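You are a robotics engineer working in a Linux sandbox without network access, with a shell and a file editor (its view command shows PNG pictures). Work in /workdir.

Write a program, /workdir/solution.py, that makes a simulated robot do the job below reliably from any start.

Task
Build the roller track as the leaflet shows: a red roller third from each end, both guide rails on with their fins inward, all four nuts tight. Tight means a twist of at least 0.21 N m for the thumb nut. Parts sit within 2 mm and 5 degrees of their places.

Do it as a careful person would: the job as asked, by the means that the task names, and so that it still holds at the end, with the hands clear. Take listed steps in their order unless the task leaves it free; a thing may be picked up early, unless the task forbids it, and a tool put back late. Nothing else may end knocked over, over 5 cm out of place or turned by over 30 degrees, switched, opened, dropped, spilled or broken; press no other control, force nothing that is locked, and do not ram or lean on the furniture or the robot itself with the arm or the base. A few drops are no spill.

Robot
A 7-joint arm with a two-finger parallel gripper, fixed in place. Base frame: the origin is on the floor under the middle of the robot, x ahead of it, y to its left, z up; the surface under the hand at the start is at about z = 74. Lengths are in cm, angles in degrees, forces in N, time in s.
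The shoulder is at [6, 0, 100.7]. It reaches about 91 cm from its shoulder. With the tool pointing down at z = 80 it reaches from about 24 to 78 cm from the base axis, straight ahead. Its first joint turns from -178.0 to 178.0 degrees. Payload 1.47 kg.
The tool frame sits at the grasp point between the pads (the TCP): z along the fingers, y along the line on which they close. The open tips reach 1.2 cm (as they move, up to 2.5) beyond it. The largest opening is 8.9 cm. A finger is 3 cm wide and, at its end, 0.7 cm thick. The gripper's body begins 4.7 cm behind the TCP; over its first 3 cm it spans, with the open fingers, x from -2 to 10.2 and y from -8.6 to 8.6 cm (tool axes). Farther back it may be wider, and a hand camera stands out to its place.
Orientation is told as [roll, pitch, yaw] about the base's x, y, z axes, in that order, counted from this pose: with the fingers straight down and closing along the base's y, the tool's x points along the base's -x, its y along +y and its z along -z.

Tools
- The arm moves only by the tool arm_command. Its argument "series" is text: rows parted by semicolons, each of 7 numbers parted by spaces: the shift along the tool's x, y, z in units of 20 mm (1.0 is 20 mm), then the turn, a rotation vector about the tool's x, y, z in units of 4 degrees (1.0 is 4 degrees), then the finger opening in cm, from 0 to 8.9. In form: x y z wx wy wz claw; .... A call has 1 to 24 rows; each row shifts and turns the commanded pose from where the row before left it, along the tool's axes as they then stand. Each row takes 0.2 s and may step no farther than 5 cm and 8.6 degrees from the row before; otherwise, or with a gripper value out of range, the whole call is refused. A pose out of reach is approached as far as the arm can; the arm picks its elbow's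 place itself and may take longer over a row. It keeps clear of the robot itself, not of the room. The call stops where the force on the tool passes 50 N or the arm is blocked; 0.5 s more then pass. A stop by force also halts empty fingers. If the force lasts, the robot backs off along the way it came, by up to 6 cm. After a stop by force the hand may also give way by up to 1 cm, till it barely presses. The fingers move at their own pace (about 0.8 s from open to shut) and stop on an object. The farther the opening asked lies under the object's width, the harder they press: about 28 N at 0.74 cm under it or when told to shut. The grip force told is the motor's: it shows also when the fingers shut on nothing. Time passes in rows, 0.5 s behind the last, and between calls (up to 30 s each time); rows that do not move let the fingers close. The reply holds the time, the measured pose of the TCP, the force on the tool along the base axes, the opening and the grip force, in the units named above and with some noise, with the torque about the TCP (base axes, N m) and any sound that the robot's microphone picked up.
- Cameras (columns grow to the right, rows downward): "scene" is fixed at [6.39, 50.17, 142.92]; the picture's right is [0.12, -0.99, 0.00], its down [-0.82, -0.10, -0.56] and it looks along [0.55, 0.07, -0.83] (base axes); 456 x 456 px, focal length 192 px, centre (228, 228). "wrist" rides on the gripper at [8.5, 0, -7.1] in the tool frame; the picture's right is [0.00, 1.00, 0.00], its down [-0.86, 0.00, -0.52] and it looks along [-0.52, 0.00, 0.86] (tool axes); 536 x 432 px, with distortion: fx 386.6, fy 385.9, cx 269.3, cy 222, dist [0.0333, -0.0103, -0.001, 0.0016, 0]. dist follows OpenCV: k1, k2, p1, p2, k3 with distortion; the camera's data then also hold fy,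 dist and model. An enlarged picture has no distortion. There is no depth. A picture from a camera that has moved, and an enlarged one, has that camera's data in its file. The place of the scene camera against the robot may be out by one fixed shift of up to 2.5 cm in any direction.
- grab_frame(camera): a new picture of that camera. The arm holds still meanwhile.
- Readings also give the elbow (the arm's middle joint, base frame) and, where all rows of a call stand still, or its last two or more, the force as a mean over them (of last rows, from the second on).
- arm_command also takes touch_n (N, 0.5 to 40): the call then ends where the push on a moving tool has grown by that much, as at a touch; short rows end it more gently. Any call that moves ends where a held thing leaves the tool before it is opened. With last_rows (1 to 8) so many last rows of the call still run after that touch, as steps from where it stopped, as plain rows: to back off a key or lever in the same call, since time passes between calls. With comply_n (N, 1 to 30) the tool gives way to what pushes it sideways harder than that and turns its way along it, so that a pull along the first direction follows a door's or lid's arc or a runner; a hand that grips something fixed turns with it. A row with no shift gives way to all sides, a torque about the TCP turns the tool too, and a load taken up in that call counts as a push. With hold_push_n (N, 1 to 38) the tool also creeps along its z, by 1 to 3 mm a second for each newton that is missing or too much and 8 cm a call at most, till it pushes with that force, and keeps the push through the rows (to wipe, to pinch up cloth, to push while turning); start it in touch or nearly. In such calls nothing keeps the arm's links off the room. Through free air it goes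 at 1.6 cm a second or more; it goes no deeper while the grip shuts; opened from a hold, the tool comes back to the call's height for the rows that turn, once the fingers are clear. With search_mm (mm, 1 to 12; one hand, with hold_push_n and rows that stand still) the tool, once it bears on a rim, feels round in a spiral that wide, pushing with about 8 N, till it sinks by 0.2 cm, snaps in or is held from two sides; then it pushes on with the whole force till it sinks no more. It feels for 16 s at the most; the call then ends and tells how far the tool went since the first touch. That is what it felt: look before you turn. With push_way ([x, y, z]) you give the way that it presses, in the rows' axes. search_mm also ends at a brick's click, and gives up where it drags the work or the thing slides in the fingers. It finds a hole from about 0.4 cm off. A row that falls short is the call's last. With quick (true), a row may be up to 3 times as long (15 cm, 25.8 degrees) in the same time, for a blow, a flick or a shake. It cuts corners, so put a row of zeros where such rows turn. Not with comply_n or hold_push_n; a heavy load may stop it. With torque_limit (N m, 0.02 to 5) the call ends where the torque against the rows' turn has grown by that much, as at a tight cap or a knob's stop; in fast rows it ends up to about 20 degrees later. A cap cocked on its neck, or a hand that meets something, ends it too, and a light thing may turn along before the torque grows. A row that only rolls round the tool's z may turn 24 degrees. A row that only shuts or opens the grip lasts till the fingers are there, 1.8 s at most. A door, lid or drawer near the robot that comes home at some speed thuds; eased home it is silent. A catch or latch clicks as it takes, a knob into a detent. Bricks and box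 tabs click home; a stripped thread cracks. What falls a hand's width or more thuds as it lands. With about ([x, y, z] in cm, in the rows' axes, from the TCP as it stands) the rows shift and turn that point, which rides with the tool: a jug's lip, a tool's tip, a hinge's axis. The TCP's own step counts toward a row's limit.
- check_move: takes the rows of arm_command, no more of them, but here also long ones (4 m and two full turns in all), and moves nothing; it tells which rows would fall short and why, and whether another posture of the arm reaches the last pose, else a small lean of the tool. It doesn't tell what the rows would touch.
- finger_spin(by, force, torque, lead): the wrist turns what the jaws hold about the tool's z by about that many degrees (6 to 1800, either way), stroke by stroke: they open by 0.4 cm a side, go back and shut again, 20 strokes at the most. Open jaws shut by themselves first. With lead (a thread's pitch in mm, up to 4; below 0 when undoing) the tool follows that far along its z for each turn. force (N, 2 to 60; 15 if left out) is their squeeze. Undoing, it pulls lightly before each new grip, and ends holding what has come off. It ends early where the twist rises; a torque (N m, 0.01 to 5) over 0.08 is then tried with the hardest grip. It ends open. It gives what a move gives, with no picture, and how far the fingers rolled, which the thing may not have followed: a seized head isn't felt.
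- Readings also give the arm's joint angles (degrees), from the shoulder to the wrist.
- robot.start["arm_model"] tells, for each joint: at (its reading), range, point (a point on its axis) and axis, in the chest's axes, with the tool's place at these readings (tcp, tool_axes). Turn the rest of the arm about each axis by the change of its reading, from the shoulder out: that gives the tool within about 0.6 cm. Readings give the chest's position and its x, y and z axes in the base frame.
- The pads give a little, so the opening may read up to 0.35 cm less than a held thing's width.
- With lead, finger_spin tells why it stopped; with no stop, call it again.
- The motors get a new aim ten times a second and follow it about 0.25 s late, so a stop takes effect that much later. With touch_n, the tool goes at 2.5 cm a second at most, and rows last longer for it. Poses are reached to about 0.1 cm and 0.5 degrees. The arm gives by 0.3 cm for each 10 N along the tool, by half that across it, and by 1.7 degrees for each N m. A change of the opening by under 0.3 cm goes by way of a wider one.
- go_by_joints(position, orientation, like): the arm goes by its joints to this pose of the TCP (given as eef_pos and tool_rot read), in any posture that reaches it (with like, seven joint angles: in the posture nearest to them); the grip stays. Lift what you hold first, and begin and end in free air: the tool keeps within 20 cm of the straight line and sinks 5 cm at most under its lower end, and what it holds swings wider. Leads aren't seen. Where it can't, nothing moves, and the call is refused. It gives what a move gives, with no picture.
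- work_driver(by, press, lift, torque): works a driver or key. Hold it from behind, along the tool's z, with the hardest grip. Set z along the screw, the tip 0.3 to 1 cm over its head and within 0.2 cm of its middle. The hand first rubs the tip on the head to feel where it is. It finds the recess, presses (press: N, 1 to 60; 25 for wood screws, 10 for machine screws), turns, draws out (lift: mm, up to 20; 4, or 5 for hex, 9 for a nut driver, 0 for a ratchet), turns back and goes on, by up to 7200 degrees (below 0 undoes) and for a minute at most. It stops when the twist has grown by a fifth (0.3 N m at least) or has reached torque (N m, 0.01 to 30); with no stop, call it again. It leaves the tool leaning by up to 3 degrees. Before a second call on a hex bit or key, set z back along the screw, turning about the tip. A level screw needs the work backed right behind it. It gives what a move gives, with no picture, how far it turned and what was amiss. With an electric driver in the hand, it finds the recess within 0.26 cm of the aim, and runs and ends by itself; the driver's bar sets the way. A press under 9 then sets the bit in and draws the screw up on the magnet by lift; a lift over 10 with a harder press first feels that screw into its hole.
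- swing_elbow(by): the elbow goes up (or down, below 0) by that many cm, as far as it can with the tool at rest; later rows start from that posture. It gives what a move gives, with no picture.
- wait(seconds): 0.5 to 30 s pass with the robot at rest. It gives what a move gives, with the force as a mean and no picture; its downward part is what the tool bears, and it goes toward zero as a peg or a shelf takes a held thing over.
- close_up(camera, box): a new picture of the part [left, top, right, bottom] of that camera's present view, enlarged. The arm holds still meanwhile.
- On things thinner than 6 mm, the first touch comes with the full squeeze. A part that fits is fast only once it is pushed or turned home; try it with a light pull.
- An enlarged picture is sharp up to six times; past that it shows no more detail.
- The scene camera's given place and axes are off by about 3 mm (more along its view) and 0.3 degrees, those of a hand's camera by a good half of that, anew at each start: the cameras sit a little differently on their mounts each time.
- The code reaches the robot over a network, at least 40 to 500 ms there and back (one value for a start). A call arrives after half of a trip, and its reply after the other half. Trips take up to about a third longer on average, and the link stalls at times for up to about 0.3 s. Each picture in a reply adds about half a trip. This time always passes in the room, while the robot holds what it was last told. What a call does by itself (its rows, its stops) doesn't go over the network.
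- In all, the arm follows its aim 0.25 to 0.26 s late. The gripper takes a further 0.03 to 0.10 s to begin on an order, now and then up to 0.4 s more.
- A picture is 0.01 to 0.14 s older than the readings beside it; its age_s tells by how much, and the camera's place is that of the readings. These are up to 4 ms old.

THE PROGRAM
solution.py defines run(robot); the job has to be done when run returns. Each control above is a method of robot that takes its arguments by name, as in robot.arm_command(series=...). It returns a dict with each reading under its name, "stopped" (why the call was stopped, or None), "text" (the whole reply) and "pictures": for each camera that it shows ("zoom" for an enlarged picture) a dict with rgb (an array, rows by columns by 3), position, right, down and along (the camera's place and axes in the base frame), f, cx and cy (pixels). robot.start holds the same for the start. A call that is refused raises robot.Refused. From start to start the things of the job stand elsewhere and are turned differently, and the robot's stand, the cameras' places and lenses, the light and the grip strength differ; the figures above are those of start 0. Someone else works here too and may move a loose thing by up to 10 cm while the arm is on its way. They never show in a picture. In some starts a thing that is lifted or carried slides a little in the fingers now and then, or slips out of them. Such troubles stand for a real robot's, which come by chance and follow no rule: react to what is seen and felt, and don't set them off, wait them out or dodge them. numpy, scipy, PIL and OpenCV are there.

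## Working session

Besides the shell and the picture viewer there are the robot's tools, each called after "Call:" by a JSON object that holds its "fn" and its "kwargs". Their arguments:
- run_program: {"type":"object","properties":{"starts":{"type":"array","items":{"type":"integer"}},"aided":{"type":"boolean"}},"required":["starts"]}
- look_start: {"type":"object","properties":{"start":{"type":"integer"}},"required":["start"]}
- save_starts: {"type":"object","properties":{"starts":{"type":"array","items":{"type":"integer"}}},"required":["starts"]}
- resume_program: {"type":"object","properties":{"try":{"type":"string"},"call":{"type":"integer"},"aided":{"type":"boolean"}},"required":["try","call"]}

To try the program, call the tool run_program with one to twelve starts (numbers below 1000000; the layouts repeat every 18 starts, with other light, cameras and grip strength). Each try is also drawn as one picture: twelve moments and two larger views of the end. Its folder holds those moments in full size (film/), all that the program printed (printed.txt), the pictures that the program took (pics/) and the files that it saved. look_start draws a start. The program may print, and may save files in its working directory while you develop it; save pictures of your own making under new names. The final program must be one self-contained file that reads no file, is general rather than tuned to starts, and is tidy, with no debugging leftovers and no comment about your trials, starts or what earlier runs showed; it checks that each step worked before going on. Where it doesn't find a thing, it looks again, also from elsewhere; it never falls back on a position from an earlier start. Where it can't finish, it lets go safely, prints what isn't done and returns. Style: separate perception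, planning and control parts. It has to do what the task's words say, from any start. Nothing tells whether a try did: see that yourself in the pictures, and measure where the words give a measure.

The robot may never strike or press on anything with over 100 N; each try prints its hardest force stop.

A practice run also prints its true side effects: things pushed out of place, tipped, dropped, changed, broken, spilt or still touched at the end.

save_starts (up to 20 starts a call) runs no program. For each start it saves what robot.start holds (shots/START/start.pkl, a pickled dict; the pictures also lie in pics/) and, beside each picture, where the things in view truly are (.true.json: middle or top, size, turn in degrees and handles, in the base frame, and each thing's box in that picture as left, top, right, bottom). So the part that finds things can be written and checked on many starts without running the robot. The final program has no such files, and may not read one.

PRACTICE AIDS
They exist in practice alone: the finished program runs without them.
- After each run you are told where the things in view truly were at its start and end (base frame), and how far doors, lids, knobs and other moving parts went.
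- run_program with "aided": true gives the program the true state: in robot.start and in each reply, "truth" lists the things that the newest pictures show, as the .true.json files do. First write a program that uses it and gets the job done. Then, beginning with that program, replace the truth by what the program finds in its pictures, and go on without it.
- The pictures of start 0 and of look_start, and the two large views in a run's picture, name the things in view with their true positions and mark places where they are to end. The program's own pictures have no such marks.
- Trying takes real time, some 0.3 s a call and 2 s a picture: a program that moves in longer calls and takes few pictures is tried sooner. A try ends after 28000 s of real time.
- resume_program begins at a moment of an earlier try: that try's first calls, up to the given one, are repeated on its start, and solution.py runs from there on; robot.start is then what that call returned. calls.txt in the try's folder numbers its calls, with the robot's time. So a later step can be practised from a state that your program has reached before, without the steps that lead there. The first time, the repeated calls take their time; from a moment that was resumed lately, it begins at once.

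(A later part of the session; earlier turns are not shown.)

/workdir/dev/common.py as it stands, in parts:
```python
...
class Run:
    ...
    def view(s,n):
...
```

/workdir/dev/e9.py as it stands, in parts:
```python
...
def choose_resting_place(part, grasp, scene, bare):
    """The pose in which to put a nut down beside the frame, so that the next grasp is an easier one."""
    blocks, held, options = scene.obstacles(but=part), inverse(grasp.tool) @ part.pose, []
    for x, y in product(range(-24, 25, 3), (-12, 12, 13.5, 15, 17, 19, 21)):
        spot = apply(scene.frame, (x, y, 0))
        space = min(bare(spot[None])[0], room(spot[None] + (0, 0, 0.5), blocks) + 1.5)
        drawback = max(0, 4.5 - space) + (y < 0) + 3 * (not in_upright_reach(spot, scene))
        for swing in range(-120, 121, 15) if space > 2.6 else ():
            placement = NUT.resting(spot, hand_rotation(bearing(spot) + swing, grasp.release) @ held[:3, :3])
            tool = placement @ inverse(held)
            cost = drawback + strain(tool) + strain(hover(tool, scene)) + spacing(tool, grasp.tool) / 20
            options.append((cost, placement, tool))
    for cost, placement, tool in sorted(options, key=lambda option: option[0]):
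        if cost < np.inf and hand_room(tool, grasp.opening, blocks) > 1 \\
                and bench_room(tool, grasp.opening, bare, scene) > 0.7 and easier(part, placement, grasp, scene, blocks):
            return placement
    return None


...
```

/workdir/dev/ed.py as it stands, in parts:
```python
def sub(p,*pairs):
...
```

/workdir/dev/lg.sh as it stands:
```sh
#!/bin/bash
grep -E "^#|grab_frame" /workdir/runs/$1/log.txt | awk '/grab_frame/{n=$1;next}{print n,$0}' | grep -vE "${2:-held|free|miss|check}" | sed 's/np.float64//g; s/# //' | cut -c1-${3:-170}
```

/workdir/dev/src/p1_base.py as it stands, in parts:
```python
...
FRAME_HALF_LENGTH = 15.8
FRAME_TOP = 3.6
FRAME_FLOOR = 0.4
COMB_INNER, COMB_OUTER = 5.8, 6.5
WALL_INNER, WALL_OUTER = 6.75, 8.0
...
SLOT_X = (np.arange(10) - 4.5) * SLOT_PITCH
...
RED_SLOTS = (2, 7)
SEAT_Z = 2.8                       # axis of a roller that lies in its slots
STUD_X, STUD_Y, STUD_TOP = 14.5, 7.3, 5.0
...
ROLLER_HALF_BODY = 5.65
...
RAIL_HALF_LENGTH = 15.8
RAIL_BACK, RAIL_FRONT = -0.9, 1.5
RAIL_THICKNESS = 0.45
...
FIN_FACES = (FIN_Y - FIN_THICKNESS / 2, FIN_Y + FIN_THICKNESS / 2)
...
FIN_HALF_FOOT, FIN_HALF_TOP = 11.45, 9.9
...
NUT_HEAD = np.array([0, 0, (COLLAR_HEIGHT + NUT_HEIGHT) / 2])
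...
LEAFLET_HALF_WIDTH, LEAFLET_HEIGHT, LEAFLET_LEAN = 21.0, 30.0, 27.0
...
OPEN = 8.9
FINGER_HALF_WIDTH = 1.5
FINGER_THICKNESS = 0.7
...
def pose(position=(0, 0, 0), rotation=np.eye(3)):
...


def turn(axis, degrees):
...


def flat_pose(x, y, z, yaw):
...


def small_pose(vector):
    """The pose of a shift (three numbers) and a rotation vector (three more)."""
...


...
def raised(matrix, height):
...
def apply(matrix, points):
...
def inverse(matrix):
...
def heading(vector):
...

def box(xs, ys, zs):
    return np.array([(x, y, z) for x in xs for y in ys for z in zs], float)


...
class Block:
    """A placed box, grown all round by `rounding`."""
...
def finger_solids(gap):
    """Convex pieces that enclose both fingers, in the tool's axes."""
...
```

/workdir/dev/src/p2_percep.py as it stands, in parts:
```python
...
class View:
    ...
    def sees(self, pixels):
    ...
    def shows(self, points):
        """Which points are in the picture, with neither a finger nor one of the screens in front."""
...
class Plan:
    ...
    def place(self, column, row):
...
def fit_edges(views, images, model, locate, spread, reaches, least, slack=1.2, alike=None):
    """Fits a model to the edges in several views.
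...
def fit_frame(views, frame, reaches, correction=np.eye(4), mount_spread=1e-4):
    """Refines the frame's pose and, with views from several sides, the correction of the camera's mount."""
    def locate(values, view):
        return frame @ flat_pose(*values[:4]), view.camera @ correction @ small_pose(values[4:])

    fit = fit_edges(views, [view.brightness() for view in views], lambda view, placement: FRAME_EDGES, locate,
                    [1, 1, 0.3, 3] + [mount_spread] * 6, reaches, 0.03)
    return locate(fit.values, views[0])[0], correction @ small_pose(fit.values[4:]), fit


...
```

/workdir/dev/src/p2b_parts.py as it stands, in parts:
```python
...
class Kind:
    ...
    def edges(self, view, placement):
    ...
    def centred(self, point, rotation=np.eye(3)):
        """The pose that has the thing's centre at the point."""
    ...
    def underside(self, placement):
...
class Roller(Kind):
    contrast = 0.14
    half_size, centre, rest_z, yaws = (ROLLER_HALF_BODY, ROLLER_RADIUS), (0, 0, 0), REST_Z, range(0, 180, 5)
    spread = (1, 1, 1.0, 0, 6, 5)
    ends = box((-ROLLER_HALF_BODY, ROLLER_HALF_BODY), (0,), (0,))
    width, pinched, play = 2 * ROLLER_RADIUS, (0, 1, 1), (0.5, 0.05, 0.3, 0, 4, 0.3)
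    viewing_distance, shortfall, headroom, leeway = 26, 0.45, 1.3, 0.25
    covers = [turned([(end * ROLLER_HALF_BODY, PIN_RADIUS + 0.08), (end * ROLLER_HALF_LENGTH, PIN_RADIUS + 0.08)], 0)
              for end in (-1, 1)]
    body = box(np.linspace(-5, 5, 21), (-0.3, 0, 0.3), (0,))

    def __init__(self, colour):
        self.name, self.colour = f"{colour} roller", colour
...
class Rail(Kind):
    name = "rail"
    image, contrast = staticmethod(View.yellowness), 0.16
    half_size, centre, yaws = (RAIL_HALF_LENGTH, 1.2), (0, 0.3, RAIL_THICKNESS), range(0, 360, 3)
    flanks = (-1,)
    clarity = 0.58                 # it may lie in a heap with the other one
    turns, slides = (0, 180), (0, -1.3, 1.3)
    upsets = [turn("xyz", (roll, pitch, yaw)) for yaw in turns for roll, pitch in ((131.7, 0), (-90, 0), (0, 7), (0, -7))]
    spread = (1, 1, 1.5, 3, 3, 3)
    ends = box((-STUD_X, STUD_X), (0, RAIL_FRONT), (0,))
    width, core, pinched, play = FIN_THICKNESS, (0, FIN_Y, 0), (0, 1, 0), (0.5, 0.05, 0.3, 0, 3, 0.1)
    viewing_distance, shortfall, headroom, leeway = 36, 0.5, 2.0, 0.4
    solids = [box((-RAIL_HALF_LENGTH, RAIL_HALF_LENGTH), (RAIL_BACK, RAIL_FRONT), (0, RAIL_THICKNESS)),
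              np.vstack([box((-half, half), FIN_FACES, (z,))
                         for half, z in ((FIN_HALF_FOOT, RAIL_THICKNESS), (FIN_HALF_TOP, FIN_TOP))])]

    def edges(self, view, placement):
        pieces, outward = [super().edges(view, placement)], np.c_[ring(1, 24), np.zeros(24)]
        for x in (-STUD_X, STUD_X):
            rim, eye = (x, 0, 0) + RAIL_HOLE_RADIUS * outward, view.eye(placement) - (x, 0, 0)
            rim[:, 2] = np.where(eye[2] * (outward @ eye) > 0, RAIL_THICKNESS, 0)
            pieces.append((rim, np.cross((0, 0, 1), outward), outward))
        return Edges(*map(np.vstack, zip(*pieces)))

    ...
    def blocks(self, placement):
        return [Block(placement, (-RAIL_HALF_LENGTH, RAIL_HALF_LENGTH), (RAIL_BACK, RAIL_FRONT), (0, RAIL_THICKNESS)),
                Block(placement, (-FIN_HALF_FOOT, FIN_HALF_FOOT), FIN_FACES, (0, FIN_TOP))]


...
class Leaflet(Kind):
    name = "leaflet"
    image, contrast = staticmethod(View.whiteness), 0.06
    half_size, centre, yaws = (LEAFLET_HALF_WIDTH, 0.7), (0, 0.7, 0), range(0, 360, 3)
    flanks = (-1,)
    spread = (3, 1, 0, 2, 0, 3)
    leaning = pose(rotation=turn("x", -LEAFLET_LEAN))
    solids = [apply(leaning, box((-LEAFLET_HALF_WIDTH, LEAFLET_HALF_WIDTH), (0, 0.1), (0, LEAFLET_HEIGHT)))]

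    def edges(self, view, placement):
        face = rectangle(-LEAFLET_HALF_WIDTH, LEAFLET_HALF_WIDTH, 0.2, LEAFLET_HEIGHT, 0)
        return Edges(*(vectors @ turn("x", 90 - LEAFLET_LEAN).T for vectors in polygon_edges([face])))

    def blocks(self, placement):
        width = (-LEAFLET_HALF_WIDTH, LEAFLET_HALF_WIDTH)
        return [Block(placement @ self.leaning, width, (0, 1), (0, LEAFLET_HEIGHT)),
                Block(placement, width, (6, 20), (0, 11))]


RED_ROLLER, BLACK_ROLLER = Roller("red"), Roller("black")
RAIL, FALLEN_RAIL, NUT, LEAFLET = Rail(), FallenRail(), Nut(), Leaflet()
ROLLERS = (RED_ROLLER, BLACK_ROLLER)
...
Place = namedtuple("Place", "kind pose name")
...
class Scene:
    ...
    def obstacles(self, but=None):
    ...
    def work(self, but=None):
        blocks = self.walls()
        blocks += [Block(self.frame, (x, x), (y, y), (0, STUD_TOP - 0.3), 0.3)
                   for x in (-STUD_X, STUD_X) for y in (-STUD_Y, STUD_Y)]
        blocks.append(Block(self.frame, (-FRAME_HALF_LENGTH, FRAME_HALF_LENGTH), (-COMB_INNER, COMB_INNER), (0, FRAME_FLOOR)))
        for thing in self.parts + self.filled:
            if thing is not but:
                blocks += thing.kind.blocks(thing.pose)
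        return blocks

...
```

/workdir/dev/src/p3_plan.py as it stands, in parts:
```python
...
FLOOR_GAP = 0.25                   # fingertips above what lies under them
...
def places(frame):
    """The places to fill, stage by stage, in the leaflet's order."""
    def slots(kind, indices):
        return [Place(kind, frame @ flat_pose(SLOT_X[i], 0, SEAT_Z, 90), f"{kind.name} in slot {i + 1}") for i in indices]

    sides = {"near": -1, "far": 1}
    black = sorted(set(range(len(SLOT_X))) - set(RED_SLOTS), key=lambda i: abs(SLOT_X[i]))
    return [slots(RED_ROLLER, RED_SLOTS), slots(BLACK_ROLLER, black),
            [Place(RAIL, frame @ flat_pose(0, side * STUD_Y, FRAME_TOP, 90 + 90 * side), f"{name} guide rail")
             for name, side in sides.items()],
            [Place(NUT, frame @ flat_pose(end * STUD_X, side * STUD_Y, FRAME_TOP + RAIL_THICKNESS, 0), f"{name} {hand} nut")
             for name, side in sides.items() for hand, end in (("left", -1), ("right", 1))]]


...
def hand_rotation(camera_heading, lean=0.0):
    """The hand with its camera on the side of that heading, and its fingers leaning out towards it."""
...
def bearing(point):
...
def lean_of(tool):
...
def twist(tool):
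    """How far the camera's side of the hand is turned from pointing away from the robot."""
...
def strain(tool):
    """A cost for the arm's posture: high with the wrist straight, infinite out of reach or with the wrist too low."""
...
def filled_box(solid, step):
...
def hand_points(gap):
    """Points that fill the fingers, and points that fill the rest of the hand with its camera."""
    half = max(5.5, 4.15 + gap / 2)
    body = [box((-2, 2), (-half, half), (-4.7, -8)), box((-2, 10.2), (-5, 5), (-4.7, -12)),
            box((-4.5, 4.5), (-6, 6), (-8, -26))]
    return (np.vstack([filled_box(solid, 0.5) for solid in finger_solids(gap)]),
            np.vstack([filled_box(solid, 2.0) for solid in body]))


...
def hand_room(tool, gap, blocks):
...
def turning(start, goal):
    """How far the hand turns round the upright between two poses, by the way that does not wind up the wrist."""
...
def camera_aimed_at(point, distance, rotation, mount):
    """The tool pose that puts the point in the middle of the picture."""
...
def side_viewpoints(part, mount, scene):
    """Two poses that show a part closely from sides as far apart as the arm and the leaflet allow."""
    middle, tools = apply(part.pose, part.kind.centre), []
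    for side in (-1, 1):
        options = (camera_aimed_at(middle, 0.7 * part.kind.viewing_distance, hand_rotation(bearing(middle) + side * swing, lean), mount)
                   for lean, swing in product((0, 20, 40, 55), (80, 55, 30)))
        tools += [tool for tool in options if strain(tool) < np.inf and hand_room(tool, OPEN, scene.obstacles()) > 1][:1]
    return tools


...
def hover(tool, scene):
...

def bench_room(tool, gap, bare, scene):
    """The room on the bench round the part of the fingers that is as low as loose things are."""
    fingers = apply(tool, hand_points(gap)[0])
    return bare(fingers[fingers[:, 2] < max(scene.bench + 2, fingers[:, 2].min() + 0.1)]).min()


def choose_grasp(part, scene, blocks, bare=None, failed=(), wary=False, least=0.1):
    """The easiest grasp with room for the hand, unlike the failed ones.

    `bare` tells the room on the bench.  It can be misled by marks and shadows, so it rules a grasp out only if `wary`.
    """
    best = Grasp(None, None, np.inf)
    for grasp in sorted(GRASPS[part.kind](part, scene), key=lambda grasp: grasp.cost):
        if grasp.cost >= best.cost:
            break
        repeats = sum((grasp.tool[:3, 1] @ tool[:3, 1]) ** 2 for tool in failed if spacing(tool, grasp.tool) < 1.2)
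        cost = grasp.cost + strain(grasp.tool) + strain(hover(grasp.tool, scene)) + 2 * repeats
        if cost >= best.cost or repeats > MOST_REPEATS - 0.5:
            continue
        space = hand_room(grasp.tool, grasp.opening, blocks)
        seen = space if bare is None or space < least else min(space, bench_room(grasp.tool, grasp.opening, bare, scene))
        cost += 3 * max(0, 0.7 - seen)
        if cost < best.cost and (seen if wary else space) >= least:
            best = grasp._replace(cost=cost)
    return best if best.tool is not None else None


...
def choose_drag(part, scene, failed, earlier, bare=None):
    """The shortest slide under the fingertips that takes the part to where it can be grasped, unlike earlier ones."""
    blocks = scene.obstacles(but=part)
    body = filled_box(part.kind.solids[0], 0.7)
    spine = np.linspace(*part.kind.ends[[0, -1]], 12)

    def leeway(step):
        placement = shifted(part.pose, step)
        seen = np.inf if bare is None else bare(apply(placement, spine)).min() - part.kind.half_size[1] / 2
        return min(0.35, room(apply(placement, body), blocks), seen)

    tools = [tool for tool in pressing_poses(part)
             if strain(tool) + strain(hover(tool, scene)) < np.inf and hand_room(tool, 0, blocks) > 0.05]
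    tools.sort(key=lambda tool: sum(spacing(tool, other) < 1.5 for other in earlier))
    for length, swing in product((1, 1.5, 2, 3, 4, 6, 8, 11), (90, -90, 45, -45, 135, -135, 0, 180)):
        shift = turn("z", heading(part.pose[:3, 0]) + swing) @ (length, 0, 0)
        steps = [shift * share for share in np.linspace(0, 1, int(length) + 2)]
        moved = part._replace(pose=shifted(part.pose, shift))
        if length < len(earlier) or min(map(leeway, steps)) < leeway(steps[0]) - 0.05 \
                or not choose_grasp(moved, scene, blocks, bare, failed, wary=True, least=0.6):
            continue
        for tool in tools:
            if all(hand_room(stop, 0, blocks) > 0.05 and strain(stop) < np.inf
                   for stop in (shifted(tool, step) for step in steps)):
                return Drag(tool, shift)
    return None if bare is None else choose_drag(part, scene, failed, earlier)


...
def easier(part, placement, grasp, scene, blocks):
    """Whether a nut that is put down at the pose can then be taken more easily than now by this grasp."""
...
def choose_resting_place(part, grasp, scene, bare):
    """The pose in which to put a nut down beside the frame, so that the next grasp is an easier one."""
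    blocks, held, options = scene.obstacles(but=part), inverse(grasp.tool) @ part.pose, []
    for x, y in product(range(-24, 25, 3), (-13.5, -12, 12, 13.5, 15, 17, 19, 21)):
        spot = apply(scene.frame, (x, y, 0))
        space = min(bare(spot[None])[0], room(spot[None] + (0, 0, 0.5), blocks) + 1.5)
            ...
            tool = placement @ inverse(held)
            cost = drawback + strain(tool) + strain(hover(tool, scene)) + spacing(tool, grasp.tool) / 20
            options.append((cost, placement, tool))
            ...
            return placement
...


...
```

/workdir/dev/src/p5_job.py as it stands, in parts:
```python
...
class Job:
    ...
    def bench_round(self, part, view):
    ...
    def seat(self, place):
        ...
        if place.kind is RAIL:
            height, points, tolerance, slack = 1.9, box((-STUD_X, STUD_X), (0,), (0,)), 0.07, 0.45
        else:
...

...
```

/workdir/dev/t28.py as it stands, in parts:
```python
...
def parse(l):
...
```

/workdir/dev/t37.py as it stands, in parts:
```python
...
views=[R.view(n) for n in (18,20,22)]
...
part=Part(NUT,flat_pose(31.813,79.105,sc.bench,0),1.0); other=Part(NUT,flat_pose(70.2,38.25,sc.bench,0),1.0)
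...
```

```bash
cd /workdir/dev; ./lg.sh 032_start120 | cut -c1-170; cat ../runs/030_start123/printed.txt; ./lg.sh 030_start123 "held|free|miss|check|outlined|covering" | awk '/guide rail 0/{f=1} /nut 0/{f=0} f' | cut -c1-230
```

```text
6 leaflet [56.821, 59.757, 74.022] [('black roller', [32.1, 17.2, 75.6], 0.56), ('rail', [53.7, 39.1, 74.0], 0.73), ('rail', [53.0, 50.3, 74.0], 0.81), ('nut', [37.1, 56.
6 ===== black roller in slot 1 0
14 outlined [-17.176, -2.37, 0.609] 89.739 0.111 score 0.9710735 sup 0.713 dev 0.114 [True, True, True, True]
16 grasp [31.995, 42.217, 77.072] tw -13.706 lean 0.111 2.4 4.362 None
23 height 0.519 [[-5.626, 0.001, 0.479], [5.673, 0.074, 0.56]]
23 height -0.06 [[-5.643, -0.045, -0.031], [5.657, -0.011, -0.088]]
32 ===== black roller in slot 10 0
40 outlined [-7.997, 0.108, 3.904] 89.933 0.244 score 0.7220136 sup 0.535 dev 0.516 [True, True, True, True]
40 outlined [-10.922, 0.145, 3.884] 93.569 0.621 score 0.6780119 sup 0.322 dev 0.312 [True, True, True, True]
40 outlined [5.463, 0.045, 4.014] 90.272 0.099 score 0.64739954 sup 0.608 dev 0.449 [True, False, False, True]
40 outlined [9.932, 9.052, 1.557] -0.034 0.503 score 0.6384671 sup 0.756 dev 1.013 [False, False, True, True]
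40 covering [0.26, 0.0, 3.9] 0.0 -5.0
42 hint [67.006, 6.238, 75.622] 1.0 [([67.0, 6.3, 75.6], 0.95)]
44 refit [66.993, 6.247, 75.672] tilt 1.999 dev 0.247 sup 0.939
44 grasp [67.003, 6.255, 77.522] tw 30.222 lean 0.0 2.4 0.056 None
50 height 0.04 [[-5.6, -0.086, 0.02], [5.7, -0.073, 0.06]]
black roller in slot 4: the part slipped out of the fingers
black roller in slot 2: the part slipped out of the fingers
black roller in slot 9: the part slipped out of the fingers
black roller in slot 1: the fingers met something on the way down
far guide rail: the fingers met something on the way down
far guide rail: the fingers met something on the way down
far guide rail: the part slipped out of the fingers
far guide rail: the fingers did not close on the part
far guide rail: the part slipped out of the fingers
The roller track is built.
361 ===== near guide rail 0
363 hint [70.289, -7.498, 73.892] 0.81 [([70.1, -7.4, 73.9], 0.98), ([65.8, -8.2, 73.9], 0.95)]
365 refit [70.154, -7.422, 74.146] tilt 2.216 dev 0.364 sup 0.983
370 rolls [(3, (0.0), (0.95), (37.0)), (3, (0.0), (0.95), (36.9)), (3, (0.0), (0.94), (36.8)), (3, (0.0), (0.94), (36.6)), (167, (-1.6), (0.91), (35.7)), (176, (-1.4), (0
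370 refit [70.136, -7.422, 74.077] tilt 2.957 dev 0.28 sup 0.946
370 grasp [70.935, -15.448, 77.092] tw -78.766 lean 0.0 1.9 0.383 None
377 height 1.468 [[-14.476, -0.013, 1.457], [14.525, 1.468, 1.48]]
377 height 0.279 [[-14.48, 0.067, 0.444], [14.517, 1.599, 0.113]]
387 ===== far guide rail 0
389 hint [65.786, -8.245, 73.892] 0.95 [([65.8, -8.2, 73.9], 0.99)]
391 refit [65.85, -8.182, 74.038] tilt 2.062 dev 0.166 sup 0.985
391 grasp [65.246, -16.176, 77.336] tw -74.65 lean 12.0 1.6 4.353 None
391 SETBACK the fingers met something on the way down
391 ===== far guide rail 1
401 hint [65.91, -8.415, 74.258] 0.984 [([65.8, -8.2, 73.9], 0.98)]
403 refit [65.84, -8.167, 74.116] tilt 1.343 dev 0.245 sup 0.985
403 grasp [65.438, -0.163, 77.45] tw 90.399 lean 18.0 1.8 5.461 None
403 SETBACK the fingers met something on the way down
403 ===== far guide rail 2
412 hint [66.066, -8.335, 76.265] 0.966 [([66.0, -8.4, 75.5], 0.92)]
414 refit [66.099, -8.194, 75.277] tilt 87.891 dev 1.62 sup 0.92
419 rolls [(95, (-0.1), (0.87), (33.4)), (89, (-0.1), (0.87), (33.0)), (89, (-0.1), (0.87), (33.0)), (89, (-0.1), (0.87), (32.9)), (84, (-1.5), (0.86), (30.5)), (84, (-1.
419 refit [66.012, -8.407, 75.66] tilt 95.238 dev 2.049 sup 0.869
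419 grasp [65.595, -8.439, 77.73] tw -82.946 lean 5.352 1.45 6.471 48
419 SETBACK the part slipped out of the fingers
419 ===== far guide rail 3
429 hint [66.697, -8.43, 76.557] 0.954 [([66.7, -8.3, 75.5], 0.91)]
431 refit [66.727, -8.149, 75.285] tilt 87.958 dev 1.619 sup 0.94
436 rolls [(96, (-0.0), (0.92), (36.3)), (92, (0.3), (0.86), (32.7)), (92, (0.3), (0.86), (32.7)), (88, (-0.2), (0.83), (30.8)), (85, (-1.3), (0.86), (30.6)), (85, (-1.3)
436 refit [66.645, -8.36, 75.707] tilt 96.161 dev 2.042 sup 0.915
436 grasp [66.195, -8.382, 77.771] tw -83.313 lean 6.224 1.45 6.49 48
436 SETBACK the fingers did not close on the part
436 ===== far guide rail 4
447 hint [75.021, -3.185, 75.763] 0.859 [([74.9, -3.1, 75.4], 0.97)]
449 refit [75.039, -2.986, 75.442] tilt 87.981 dev 1.626 sup 0.967
455 rolls [(87, (-0.1), (0.8), (30.3)), (88, (-0.1), (0.8), (30.3)), (88, (-0.1), (0.8), (30.3)), (94, (-0.1), (0.78), (28.6)), (154, (-0.8), (0.79), (28.1)), (154, (-0.8
455 refit [75.04, -3.004, 75.377] tilt 87.405 dev 1.602 sup 0.802
455 grasp [74.828, 10.413, 77.384] tw 80.922 lean 3.432 1.55 7.853 48
455 SETBACK the part slipped out of the fingers
455 ===== far guide rail 5
466 hint [58.43, -5.338, 79.648] 0.784 [([58.2, -5.1, 79.4], 0.87)]
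468 refit [58.187, -4.988, 79.069] tilt 88.33 dev 5.211 sup 0.915
473 rolls [(89, (3.6), (0.83), (31.1)), (93, (3.8), (0.81), (30.4)), (88, (3.6), (0.81), (30.3)), (88, (3.6), (0.81), (30.3)), (1, (3.8), (0.7), (23.4)), (1, (3.8), (0.7)
473 refit [58.175, -4.947, 79.018] tilt 88.553 dev 5.156 sup 0.827
473 grasp [58.011, -4.999, 81.123] tw -65.586 lean 1.451 1.45 6.269 48
485 hint [53.251, -5.096, 78.496] 1.0 [([53.9, -5.1, 77.7], 0.93)]
485 refit [53.901, -5.044, 77.797] tilt 151.581 dev 5.202 sup 0.798
490 rolls [(4, (3.5), (0.94), (30.6)), (4, (3.5), (0.94), (30.5)), (96, (3.7), (0.8), (24.2)), (85, (3.5), (0.72), (20.4)), (164, (2.1), (0.7), (20.3)), (176, (3.8), (0.6
490 refit [53.727, -5.101, 77.571] tilt 4.437 dev 3.754 sup 0.938
490 grasp [52.4, -13.088, 80.837] tw -74.132 lean 4.437 1.9 0.339 None
497 height 0.514 [[-14.526, 0.004, 0.492], [14.475, 1.485, 0.542]]
497 height 0.114 [[-14.552, -0.048, 0.117], [14.449, 1.434, 0.111]]
```

```bash
cd /workdir/dev; cat src/p*.py | grep -v '#DEV' > /tmp/f.py; wc -l /tmp/f.py; for f in src/p*.py; do grep -v '#DEV' $f | awk -v f=$f 'length>120{print f": "length": "$0}'; done; python3 -m pyflakes /tmp/f.py 2>&1 | head; python3 - <<'E'
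import re,ast
s=open('/tmp/f.py').read(); t=ast.parse(s)
names=set()
for n in ast.walk(t):
    if isinstance(n,(ast.FunctionDef,ast.ClassDef)): names.add(n.name)
    if isinstance(n,ast.Name) and isinstance(n.ctx,ast.Store): names.add(n.id)
    if isinstance(n,ast.Attribute) and isinstance(n.ctx,ast.Store): names.add(n.attr)
    if isinstance(n,ast.arg): names.add(n.arg)
print([n for n in sorted(names) if len(re.findall(r'\b'+n+r'\b',s))<2])
for f in ast.walk(t):
    if isinstance(f,ast.FunctionDef):
        loads={n.id for n in ast.walk(f) if isinstance(n,ast.Name) and isinstance(n.ctx,ast.Load)}
        st={n.id for n in ast.walk(f) if isinstance(n,ast.Name) and isinstance(n.ctx,ast.Store)}|{a.arg for a in f.args.args}
        u=st-loads-{'_','self'}
        if u: print(f.name,u)
E
```

```text
2254 /tmp/f.py
src/p1_base.py: 122:         solids += [box((-FINGER_HALF_WIDTH, FINGER_HALF_WIDTH), (face, face + side * FINGER_THICKNESS), (tip, tip - 3.9)),
src/p2_percep.py: 122:     shown = view.shows(apply(placement, edges.points)) & view.sees(pixels + 3 * normals) & view.sees(pixels - 3 * normals)
src/p2b_parts.py: 122:     upsets = [turn("xyz", (roll, pitch, yaw)) for yaw in turns for roll, pitch in ((131.7, 0), (-90, 0), (0, 7), (0, -7))]
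src/p2b_parts.py: 122:         fit = fit_edges(views, images, kind.edges, lambda values, view: (pivot @ small_pose(values) @ local, view.camera),
src/p2b_parts.py: 121:     """Tries the rail rolled all the way round from a first fit; as some outlines are much alike, upright is favoured."""
src/p2b_parts.py: 124:     middle, rotation = apply(placement, NUT_HEAD), turn("z", heading(placement[:3, 2]) * (steady == 90)) @ turn("y", steady)
src/p2b_parts.py: 125:         heights = np.select([(np.abs(x) > FRAME_HALF_LENGTH) | (y > WALL_OUTER), y < COMB_INNER, slotted & (y < WALL_INNER)],
src/p2b_parts.py: 124:         return [Block(self.frame, (-FRAME_HALF_LENGTH, FRAME_HALF_LENGTH), (side * COMB_INNER, side * WALL_OUTER), (0, top))
src/p2b_parts.py: 126:         blocks.append(Block(self.frame, (-FRAME_HALF_LENGTH, FRAME_HALF_LENGTH), (-COMB_INNER, COMB_INNER), (0, FRAME_FLOOR)))
src/p3_plan.py: 122:         return [Place(kind, frame @ flat_pose(SLOT_X[i], 0, SEAT_Z, 90), f"{kind.name} in slot {i + 1}") for i in indices]
src/p3_plan.py: 124:             [Place(NUT, frame @ flat_pose(end * STUD_X, side * STUD_Y, FRAME_TOP + RAIL_THICKNESS, 0), f"{name} {hand} nut")
src/p3_plan.py: 127:     return max(0, 20 - bend) / 20 + (twist(tool) / 180) ** 2 + max(0, lean_of(tool) - 45) * max(0, 65 - abs(twist(tool))) / 400
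src/p3_plan.py: 124:     points = np.vstack([load, *(filled_box(solid, 1.0) for solid in finger_solids(kind.width)), hand_points(kind.width)[1]])
src/p3_plan.py: 136:         options = (camera_aimed_at(middle, 0.7 * part.kind.viewing_distance, hand_rotation(bearing(middle) + side * swing, lean), mount)
src/p3_plan.py: 121:         tools += [tool for tool in options if strain(tool) < np.inf and hand_room(tool, OPEN, scene.obstacles()) > 1][:1]
src/p3_plan.py: 127:     for end, shift, lean, opening, depth in product((1, -1), (0, 1.5, -1.5, 3, -3), (0, 15, 30), (2.4, 1.9), (0.6, 0.3, 0.15)):
src/p3_plan.py: 121:         height = -NUT.underside(NUT.centred(np.zeros(3), turn("y", slant))) - (FLOOR_GAP if slant == lean == 0 else 0.16)
src/p3_plan.py: 121:         seen = space if bare is None or space < least else min(space, bench_room(grasp.tool, grasp.opening, bare, scene))
src/p3_plan.py: 124:         spots = [max(box((x,), (RAIL_BACK, RAIL_FRONT), (0, RAIL_THICKNESS)), key=part.pose[2, :3].dot) for x in (0, -4, 4)]
src/p3_plan.py: 121:                 and bench_room(tool, grasp.opening, bare, scene) > 0.7 and easier(part, placement, grasp, scene, blocks):
src/p3_plan.py: 121:     """The pose in which to stand a fallen rail on the rollers, leaning towards upright, and the way that it will tip."""
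src/p3_plan.py: 124:         cost = strain(tool) + strain(hover(tool, scene)) + abs(turning(grasp.tool, tool)) / 90 + abs(y) / 4 + up * lean / 10
src/p3_plan.py: 122:         return cost if hand_room(raised(tool, 0.15), grasp.opening, blocks) > 0.1 else np.inf, placement, up * along[:, 1]
src/p3_plan.py: 125:     options = [place.pose @ flat_pose(0, 0, 0, yaw) @ inverse(held) for yaw in ((0, 180) if place.kind in ROLLERS else (0,))]
src/p5_job.py: 126:         return choose_grasp(part, self.scene, self.scene.obstacles(but=part), self.bench_round(part, view), self.failed, wary)
python3.13: No module named pyflakes
[]
rail_grasps {'scene'}
nut_grasps {'scene'}
genuine {'placement', 'view'}
edges {'placement', 'view'}
```

```bash
cd /workdir/dev; cat > e17.py <<'E'
exec(open('ed.py').read())
sub('p1_base.py','''        solids += [box((-FINGER_HALF_WIDTH, FINGER_HALF_WIDTH), (face, face + side * FINGER_THICKNESS), (tip, tip - 3.9)),
''','''        solids += [box(span(FINGER_HALF_WIDTH), (face, face + side * FINGER_THICKNESS), (tip, tip - 3.9)),
''','''def box(xs, ys, zs):
''','''def span(half):
    return -half, half


def box(xs, ys, zs):
''')
sub('p2_percep.py','''    shown = view.shows(apply(placement, edges.points)) & view.sees(pixels + 3 * normals) & view.sees(pixels - 3 * normals)
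''','''    shown = view.shows(apply(placement, edges.points))
    shown &= view.sees(pixels + 3 * normals) & view.sees(pixels - 3 * normals)
''')
sub('p2b_parts.py','''    upsets = [turn("xyz", (roll, pitch, yaw)) for yaw in turns for roll, pitch in ((131.7, 0), (-90, 0), (0, 7), (0, -7))]
''','''    upsets = [turn("xyz", (roll, pitch, yaw))
              for yaw in turns for roll, pitch in ((131.7, 0), (-90, 0), (0, 7), (0, -7))]
''','''        fit = fit_edges(views, images, kind.edges, lambda values, view: (pivot @ small_pose(values) @ local, view.camera),
                        spread, reaches, kind.contrast / 4, slack, kind.alike)
        return pivot @ small_pose(fit.values) @ local, fit
''','''
        def locate(values, view):
            return pivot @ small_pose(values) @ local, view.camera

        fit = fit_edges(views, images, kind.edges, locate, spread, reaches, kind.contrast / 4, slack, kind.alike)
        return locate(fit.values, views[0])[0], fit
''','''Tries the rail rolled all the way round from a first fit; as some outlines are much alike, upright is favoured.''',
'''Tries the rail rolled all the way round from a first fit; among outlines that are alike, upright is favoured.''',
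'''    middle, rotation = apply(placement, NUT_HEAD), turn("z", heading(placement[:3, 2]) * (steady == 90)) @ turn("y", steady)
''','''    middle = apply(placement, NUT_HEAD)
    rotation = turn("z", heading(placement[:3, 2]) * (steady == 90)) @ turn("y", steady)
''','''        heights = np.select([(np.abs(x) > FRAME_HALF_LENGTH) | (y > WALL_OUTER), y < COMB_INNER, slotted & (y < WALL_INNER)],
''','''        outside = (np.abs(x) > FRAME_HALF_LENGTH) | (y > WALL_OUTER)
        heights = np.select([outside, y < COMB_INNER, slotted & (y < WALL_INNER)],
''','''        return [Block(self.frame, (-FRAME_HALF_LENGTH, FRAME_HALF_LENGTH), (side * COMB_INNER, side * WALL_OUTER), (0, top))
''','''        return [Block(self.frame, span(FRAME_HALF_LENGTH), (side * COMB_INNER, side * WALL_OUTER), (0, top))
''','Block(self.frame, (-FRAME_HALF_LENGTH, FRAME_HALF_LENGTH), (-COMB_INNER, COMB_INNER), (0, FRAME_FLOOR))','Block(self.frame, span(FRAME_HALF_LENGTH), span(COMB_INNER), (0, FRAME_FLOOR))',
'for x in (-STUD_X, STUD_X) for y in (-STUD_Y, STUD_Y)]','for x in span(STUD_X) for y in span(STUD_Y)]',
'ends = box((-ROLLER_HALF_BODY, ROLLER_HALF_BODY), (0,), (0,))','ends = box(span(ROLLER_HALF_BODY), (0,), (0,))',
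'ends = box((-STUD_X, STUD_X), (0, RAIL_FRONT), (0,))','ends = box(span(STUD_X), (0, RAIL_FRONT), (0,))',
'solids = [box((-RAIL_HALF_LENGTH, RAIL_HALF_LENGTH), (RAIL_BACK','solids = [box(span(RAIL_HALF_LENGTH), (RAIL_BACK',
'box((-half, half), FIN_FACES','box(span(half), FIN_FACES',
'        for x in (-STUD_X, STUD_X):\n','        for x in span(STUD_X):\n',
'Block(placement, (-RAIL_HALF_LENGTH, RAIL_HALF_LENGTH),','Block(placement, span(RAIL_HALF_LENGTH),',
'Block(placement, (-FIN_HALF_FOOT, FIN_HALF_FOOT),','Block(placement, span(FIN_HALF_FOOT),',
'box((-LEAFLET_HALF_WIDTH, LEAFLET_HALF_WIDTH), (0, 0.1)','box(span(LEAFLET_HALF_WIDTH), (0, 0.1)',
'''        width = (-LEAFLET_HALF_WIDTH, LEAFLET_HALF_WIDTH)
        return [Block(placement @ self.leaning, width, (0, 1), (0, LEAFLET_HEIGHT)),
                Block(placement, width, (6, 20), (0, 11))]
''','''        return [Block(placement @ self.leaning, span(LEAFLET_HALF_WIDTH), (0, 1), (0, LEAFLET_HEIGHT)),
                Block(placement, span(LEAFLET_HALF_WIDTH), (6, 20), (0, 11))]
''')
sub('p3_plan.py','''        return [Place(kind, frame @ flat_pose(SLOT_X[i], 0, SEAT_Z, 90), f"{kind.name} in slot {i + 1}") for i in indices]
''','''        return [Place(kind, frame @ flat_pose(SLOT_X[i], 0, SEAT_Z, 90), f"{kind.name} in slot {i + 1}")
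                for i in indices]
''','''    return [slots(RED_ROLLER, RED_SLOTS), slots(BLACK_ROLLER, black),
            [Place(RAIL, frame @ flat_pose(0, side * STUD_Y, FRAME_TOP, 90 + 90 * side), f"{name} guide rail")
             for name, side in sides.items()],
            [Place(NUT, frame @ flat_pose(end * STUD_X, side * STUD_Y, FRAME_TOP + RAIL_THICKNESS, 0), f"{name} {hand} nut")
             for name, side in sides.items() for hand, end in (("left", -1), ("right", 1))]]
''','''    rails = [Place(RAIL, frame @ flat_pose(0, side * STUD_Y, FRAME_TOP, 90 + 90 * side), f"{name} guide rail")
             for name, side in sides.items()]
    nuts = [Place(NUT, frame @ pose((end * STUD_X, side * STUD_Y, FRAME_TOP + RAIL_THICKNESS)), f"{name} {hand} nut")
            for name, side in sides.items() for hand, end in (("left", -1), ("right", 1))]
    return [slots(RED_ROLLER, RED_SLOTS), slots(BLACK_ROLLER, black), rails, nuts]
''','''    return max(0, 20 - bend) / 20 + (twist(tool) / 180) ** 2 + max(0, lean_of(tool) - 45) * max(0, 65 - abs(twist(tool))) / 400
''','''    sagging = max(0, lean_of(tool) - 45) * max(0, 65 - abs(twist(tool)))
    return max(0, 20 - bend) / 20 + (twist(tool) / 180) ** 2 + sagging / 400
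''','''    points = np.vstack([load, *(filled_box(solid, 1.0) for solid in finger_solids(kind.width)), hand_points(kind.width)[1]])
''','''    fingers = [filled_box(solid, 1.0) for solid in finger_solids(kind.width)]
    points = np.vstack([load, *fingers, hand_points(kind.width)[1]])
''','''    middle, tools = apply(part.pose, part.kind.centre), []
    for side in (-1, 1):
        options = (camera_aimed_at(middle, 0.7 * part.kind.viewing_distance, hand_rotation(bearing(middle) + side * swing, lean), mount)
                   for lean, swing in product((0, 20, 40, 55), (80, 55, 30)))
        tools += [tool for tool in options if strain(tool) < np.inf and hand_room(tool, OPEN, scene.obstacles()) > 1][:1]
''','''    middle, distance = apply(part.pose, part.kind.centre), 0.7 * part.kind.viewing_distance
    blocks, tools = scene.obstacles(), []
    for side in (-1, 1):
        options = (camera_aimed_at(middle, distance, hand_rotation(bearing(middle) + side * swing, lean), mount)
                   for lean, swing in product((0, 20, 40, 55), (80, 55, 30)))
        tools += [tool for tool in options if strain(tool) < np.inf and hand_room(tool, OPEN, blocks) > 1][:1]
''','''    for end, shift, lean, opening, depth in product((1, -1), (0, 1.5, -1.5, 3, -3), (0, 15, 30), (2.4, 1.9), (0.6, 0.3, 0.15)):
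''','''    shifts, depths = (0, 1.5, -1.5, 3, -3), (0.6, 0.3, 0.15)
    for end, shift, lean, opening, depth in product((1, -1), shifts, (0, 15, 30), (2.4, 1.9), depths):
''','''        height = -NUT.underside(NUT.centred(np.zeros(3), turn("y", slant))) - (FLOOR_GAP if slant == lean == 0 else 0.16)
''','''        gap = FLOOR_GAP if slant == lean == 0 else 0.16
        height = -NUT.underside(NUT.centred(np.zeros(3), turn("y", slant))) - gap
''','''        space = hand_room(grasp.tool, grasp.opening, blocks)
        seen = space if bare is None or space < least else min(space, bench_room(grasp.tool, grasp.opening, bare, scene))
''','''        space = seen = hand_room(grasp.tool, grasp.opening, blocks)
        if bare is not None and space >= least:
            seen = min(space, bench_room(grasp.tool, grasp.opening, bare, scene))
''','''        spots = [max(box((x,), (RAIL_BACK, RAIL_FRONT), (0, RAIL_THICKNESS)), key=part.pose[2, :3].dot) for x in (0, -4, 4)]
''','''        top = max(box((0,), (RAIL_BACK, RAIL_FRONT), (0, RAIL_THICKNESS)), key=part.pose[2, :3].dot)
        spots = [top + (x, 0, 0) for x in (0, -4, 4)]
''','''        if cost < np.inf and hand_room(tool, grasp.opening, blocks) > 1 \\
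                and bench_room(tool, grasp.opening, bare, scene) > 0.7 and easier(part, placement, grasp, scene, blocks):
''','''        if cost < np.inf and hand_room(tool, grasp.opening, blocks) > 1 \\
                and bench_room(tool, grasp.opening, bare, scene) > 0.7 \\
                and easier(part, placement, grasp, scene, blocks):
''','''The pose in which to stand a fallen rail on the rollers, leaning towards upright, and the way that it will tip.''','''The pose in which to stand a fallen rail on the rollers, leaning towards upright, and the way it will tip.''',
'''        cost = strain(tool) + strain(hover(tool, scene)) + abs(turning(grasp.tool, tool)) / 90 + abs(y) / 4 + up * lean / 10
        return cost if hand_room(raised(tool, 0.15), grasp.opening, blocks) > 0.1 else np.inf, placement, up * along[:, 1]
''','''        cost = working_strain(tool, scene) + abs(turning(grasp.tool, tool)) / 90 + abs(y) / 4 + up * lean / 10
        free = hand_room(raised(tool, 0.15), grasp.opening, blocks) > 0.1
        return cost if free else np.inf, placement, up * along[:, 1]
''','''def bench_room(tool, gap, bare, scene):
''','''def working_strain(tool, scene):
    """The strain of a pose at the work, and of coming down to it."""
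    return strain(tool) + strain(hover(tool, scene))


def bench_room(tool, gap, bare, scene):
''','strain(grasp.tool) + strain(hover(grasp.tool, scene)) + 2 * repeats','working_strain(grasp.tool, scene) + 2 * repeats',
'if strain(tool) + strain(hover(tool, scene)) < np.inf and','if working_strain(tool, scene) < np.inf and',
'drawback + strain(tool) + strain(hover(tool, scene)) +','drawback + working_strain(tool, scene) +',
'''    options = [place.pose @ flat_pose(0, 0, 0, yaw) @ inverse(held) for yaw in ((0, 180) if place.kind in ROLLERS else (0,))]
''','''    yaws = (0, 180) if place.kind in ROLLERS else (0,)
    options = [place.pose @ flat_pose(0, 0, 0, yaw) @ inverse(held) for yaw in yaws]
''','box((-2, 2), (-half, half), (-4.7, -8))','box((-2, 2), span(half), (-4.7, -8))')
sub('p5_job.py','''        return choose_grasp(part, self.scene, self.scene.obstacles(but=part), self.bench_round(part, view), self.failed, wary)
''','''        blocks, bare = self.scene.obstacles(but=part), self.bench_round(part, view)
        return choose_grasp(part, self.scene, blocks, bare, self.failed, wary)
''','box((-STUD_X, STUD_X), (0,), (0,))','box(span(STUD_X), (0,), (0,))')
E
python3 e17.py; cat src/p*.py | grep -v '#DEV' | awk 'length>120'; grep -n "\bspan\b" src/*.py | grep -v "span(" ; ./build.sh; python3 t37.py; python3 t36.py src 0 '030_start120 192'
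```

```text
[31.69589022 78.74611225 77.07709629] 35.0 0.0 7.375 35
331 [-24.  12.   0.] 0.11899518966674805
5.684341886080802e-14 0.9169160415599867
9.999999999999972 4.25
335 [18. 12.  0.] 0.608910322189331
90.31401983316186 0.2517475980995295
0.0 0.0
337 [ -9.  -13.5   0. ] 0.0933382511138916
-30.247650044331294 0.028238281889022686
0.0 4.986380042878494e-32
# outlined [-17.168, -2.365, 0.664] 89.673 0.186 score 1.0019178 sup 0.706 dev 0.076 [True, True, True, True]
030_start120 192 b 8 ([-17.2, -2.4, 0.7], 90, 0)
```

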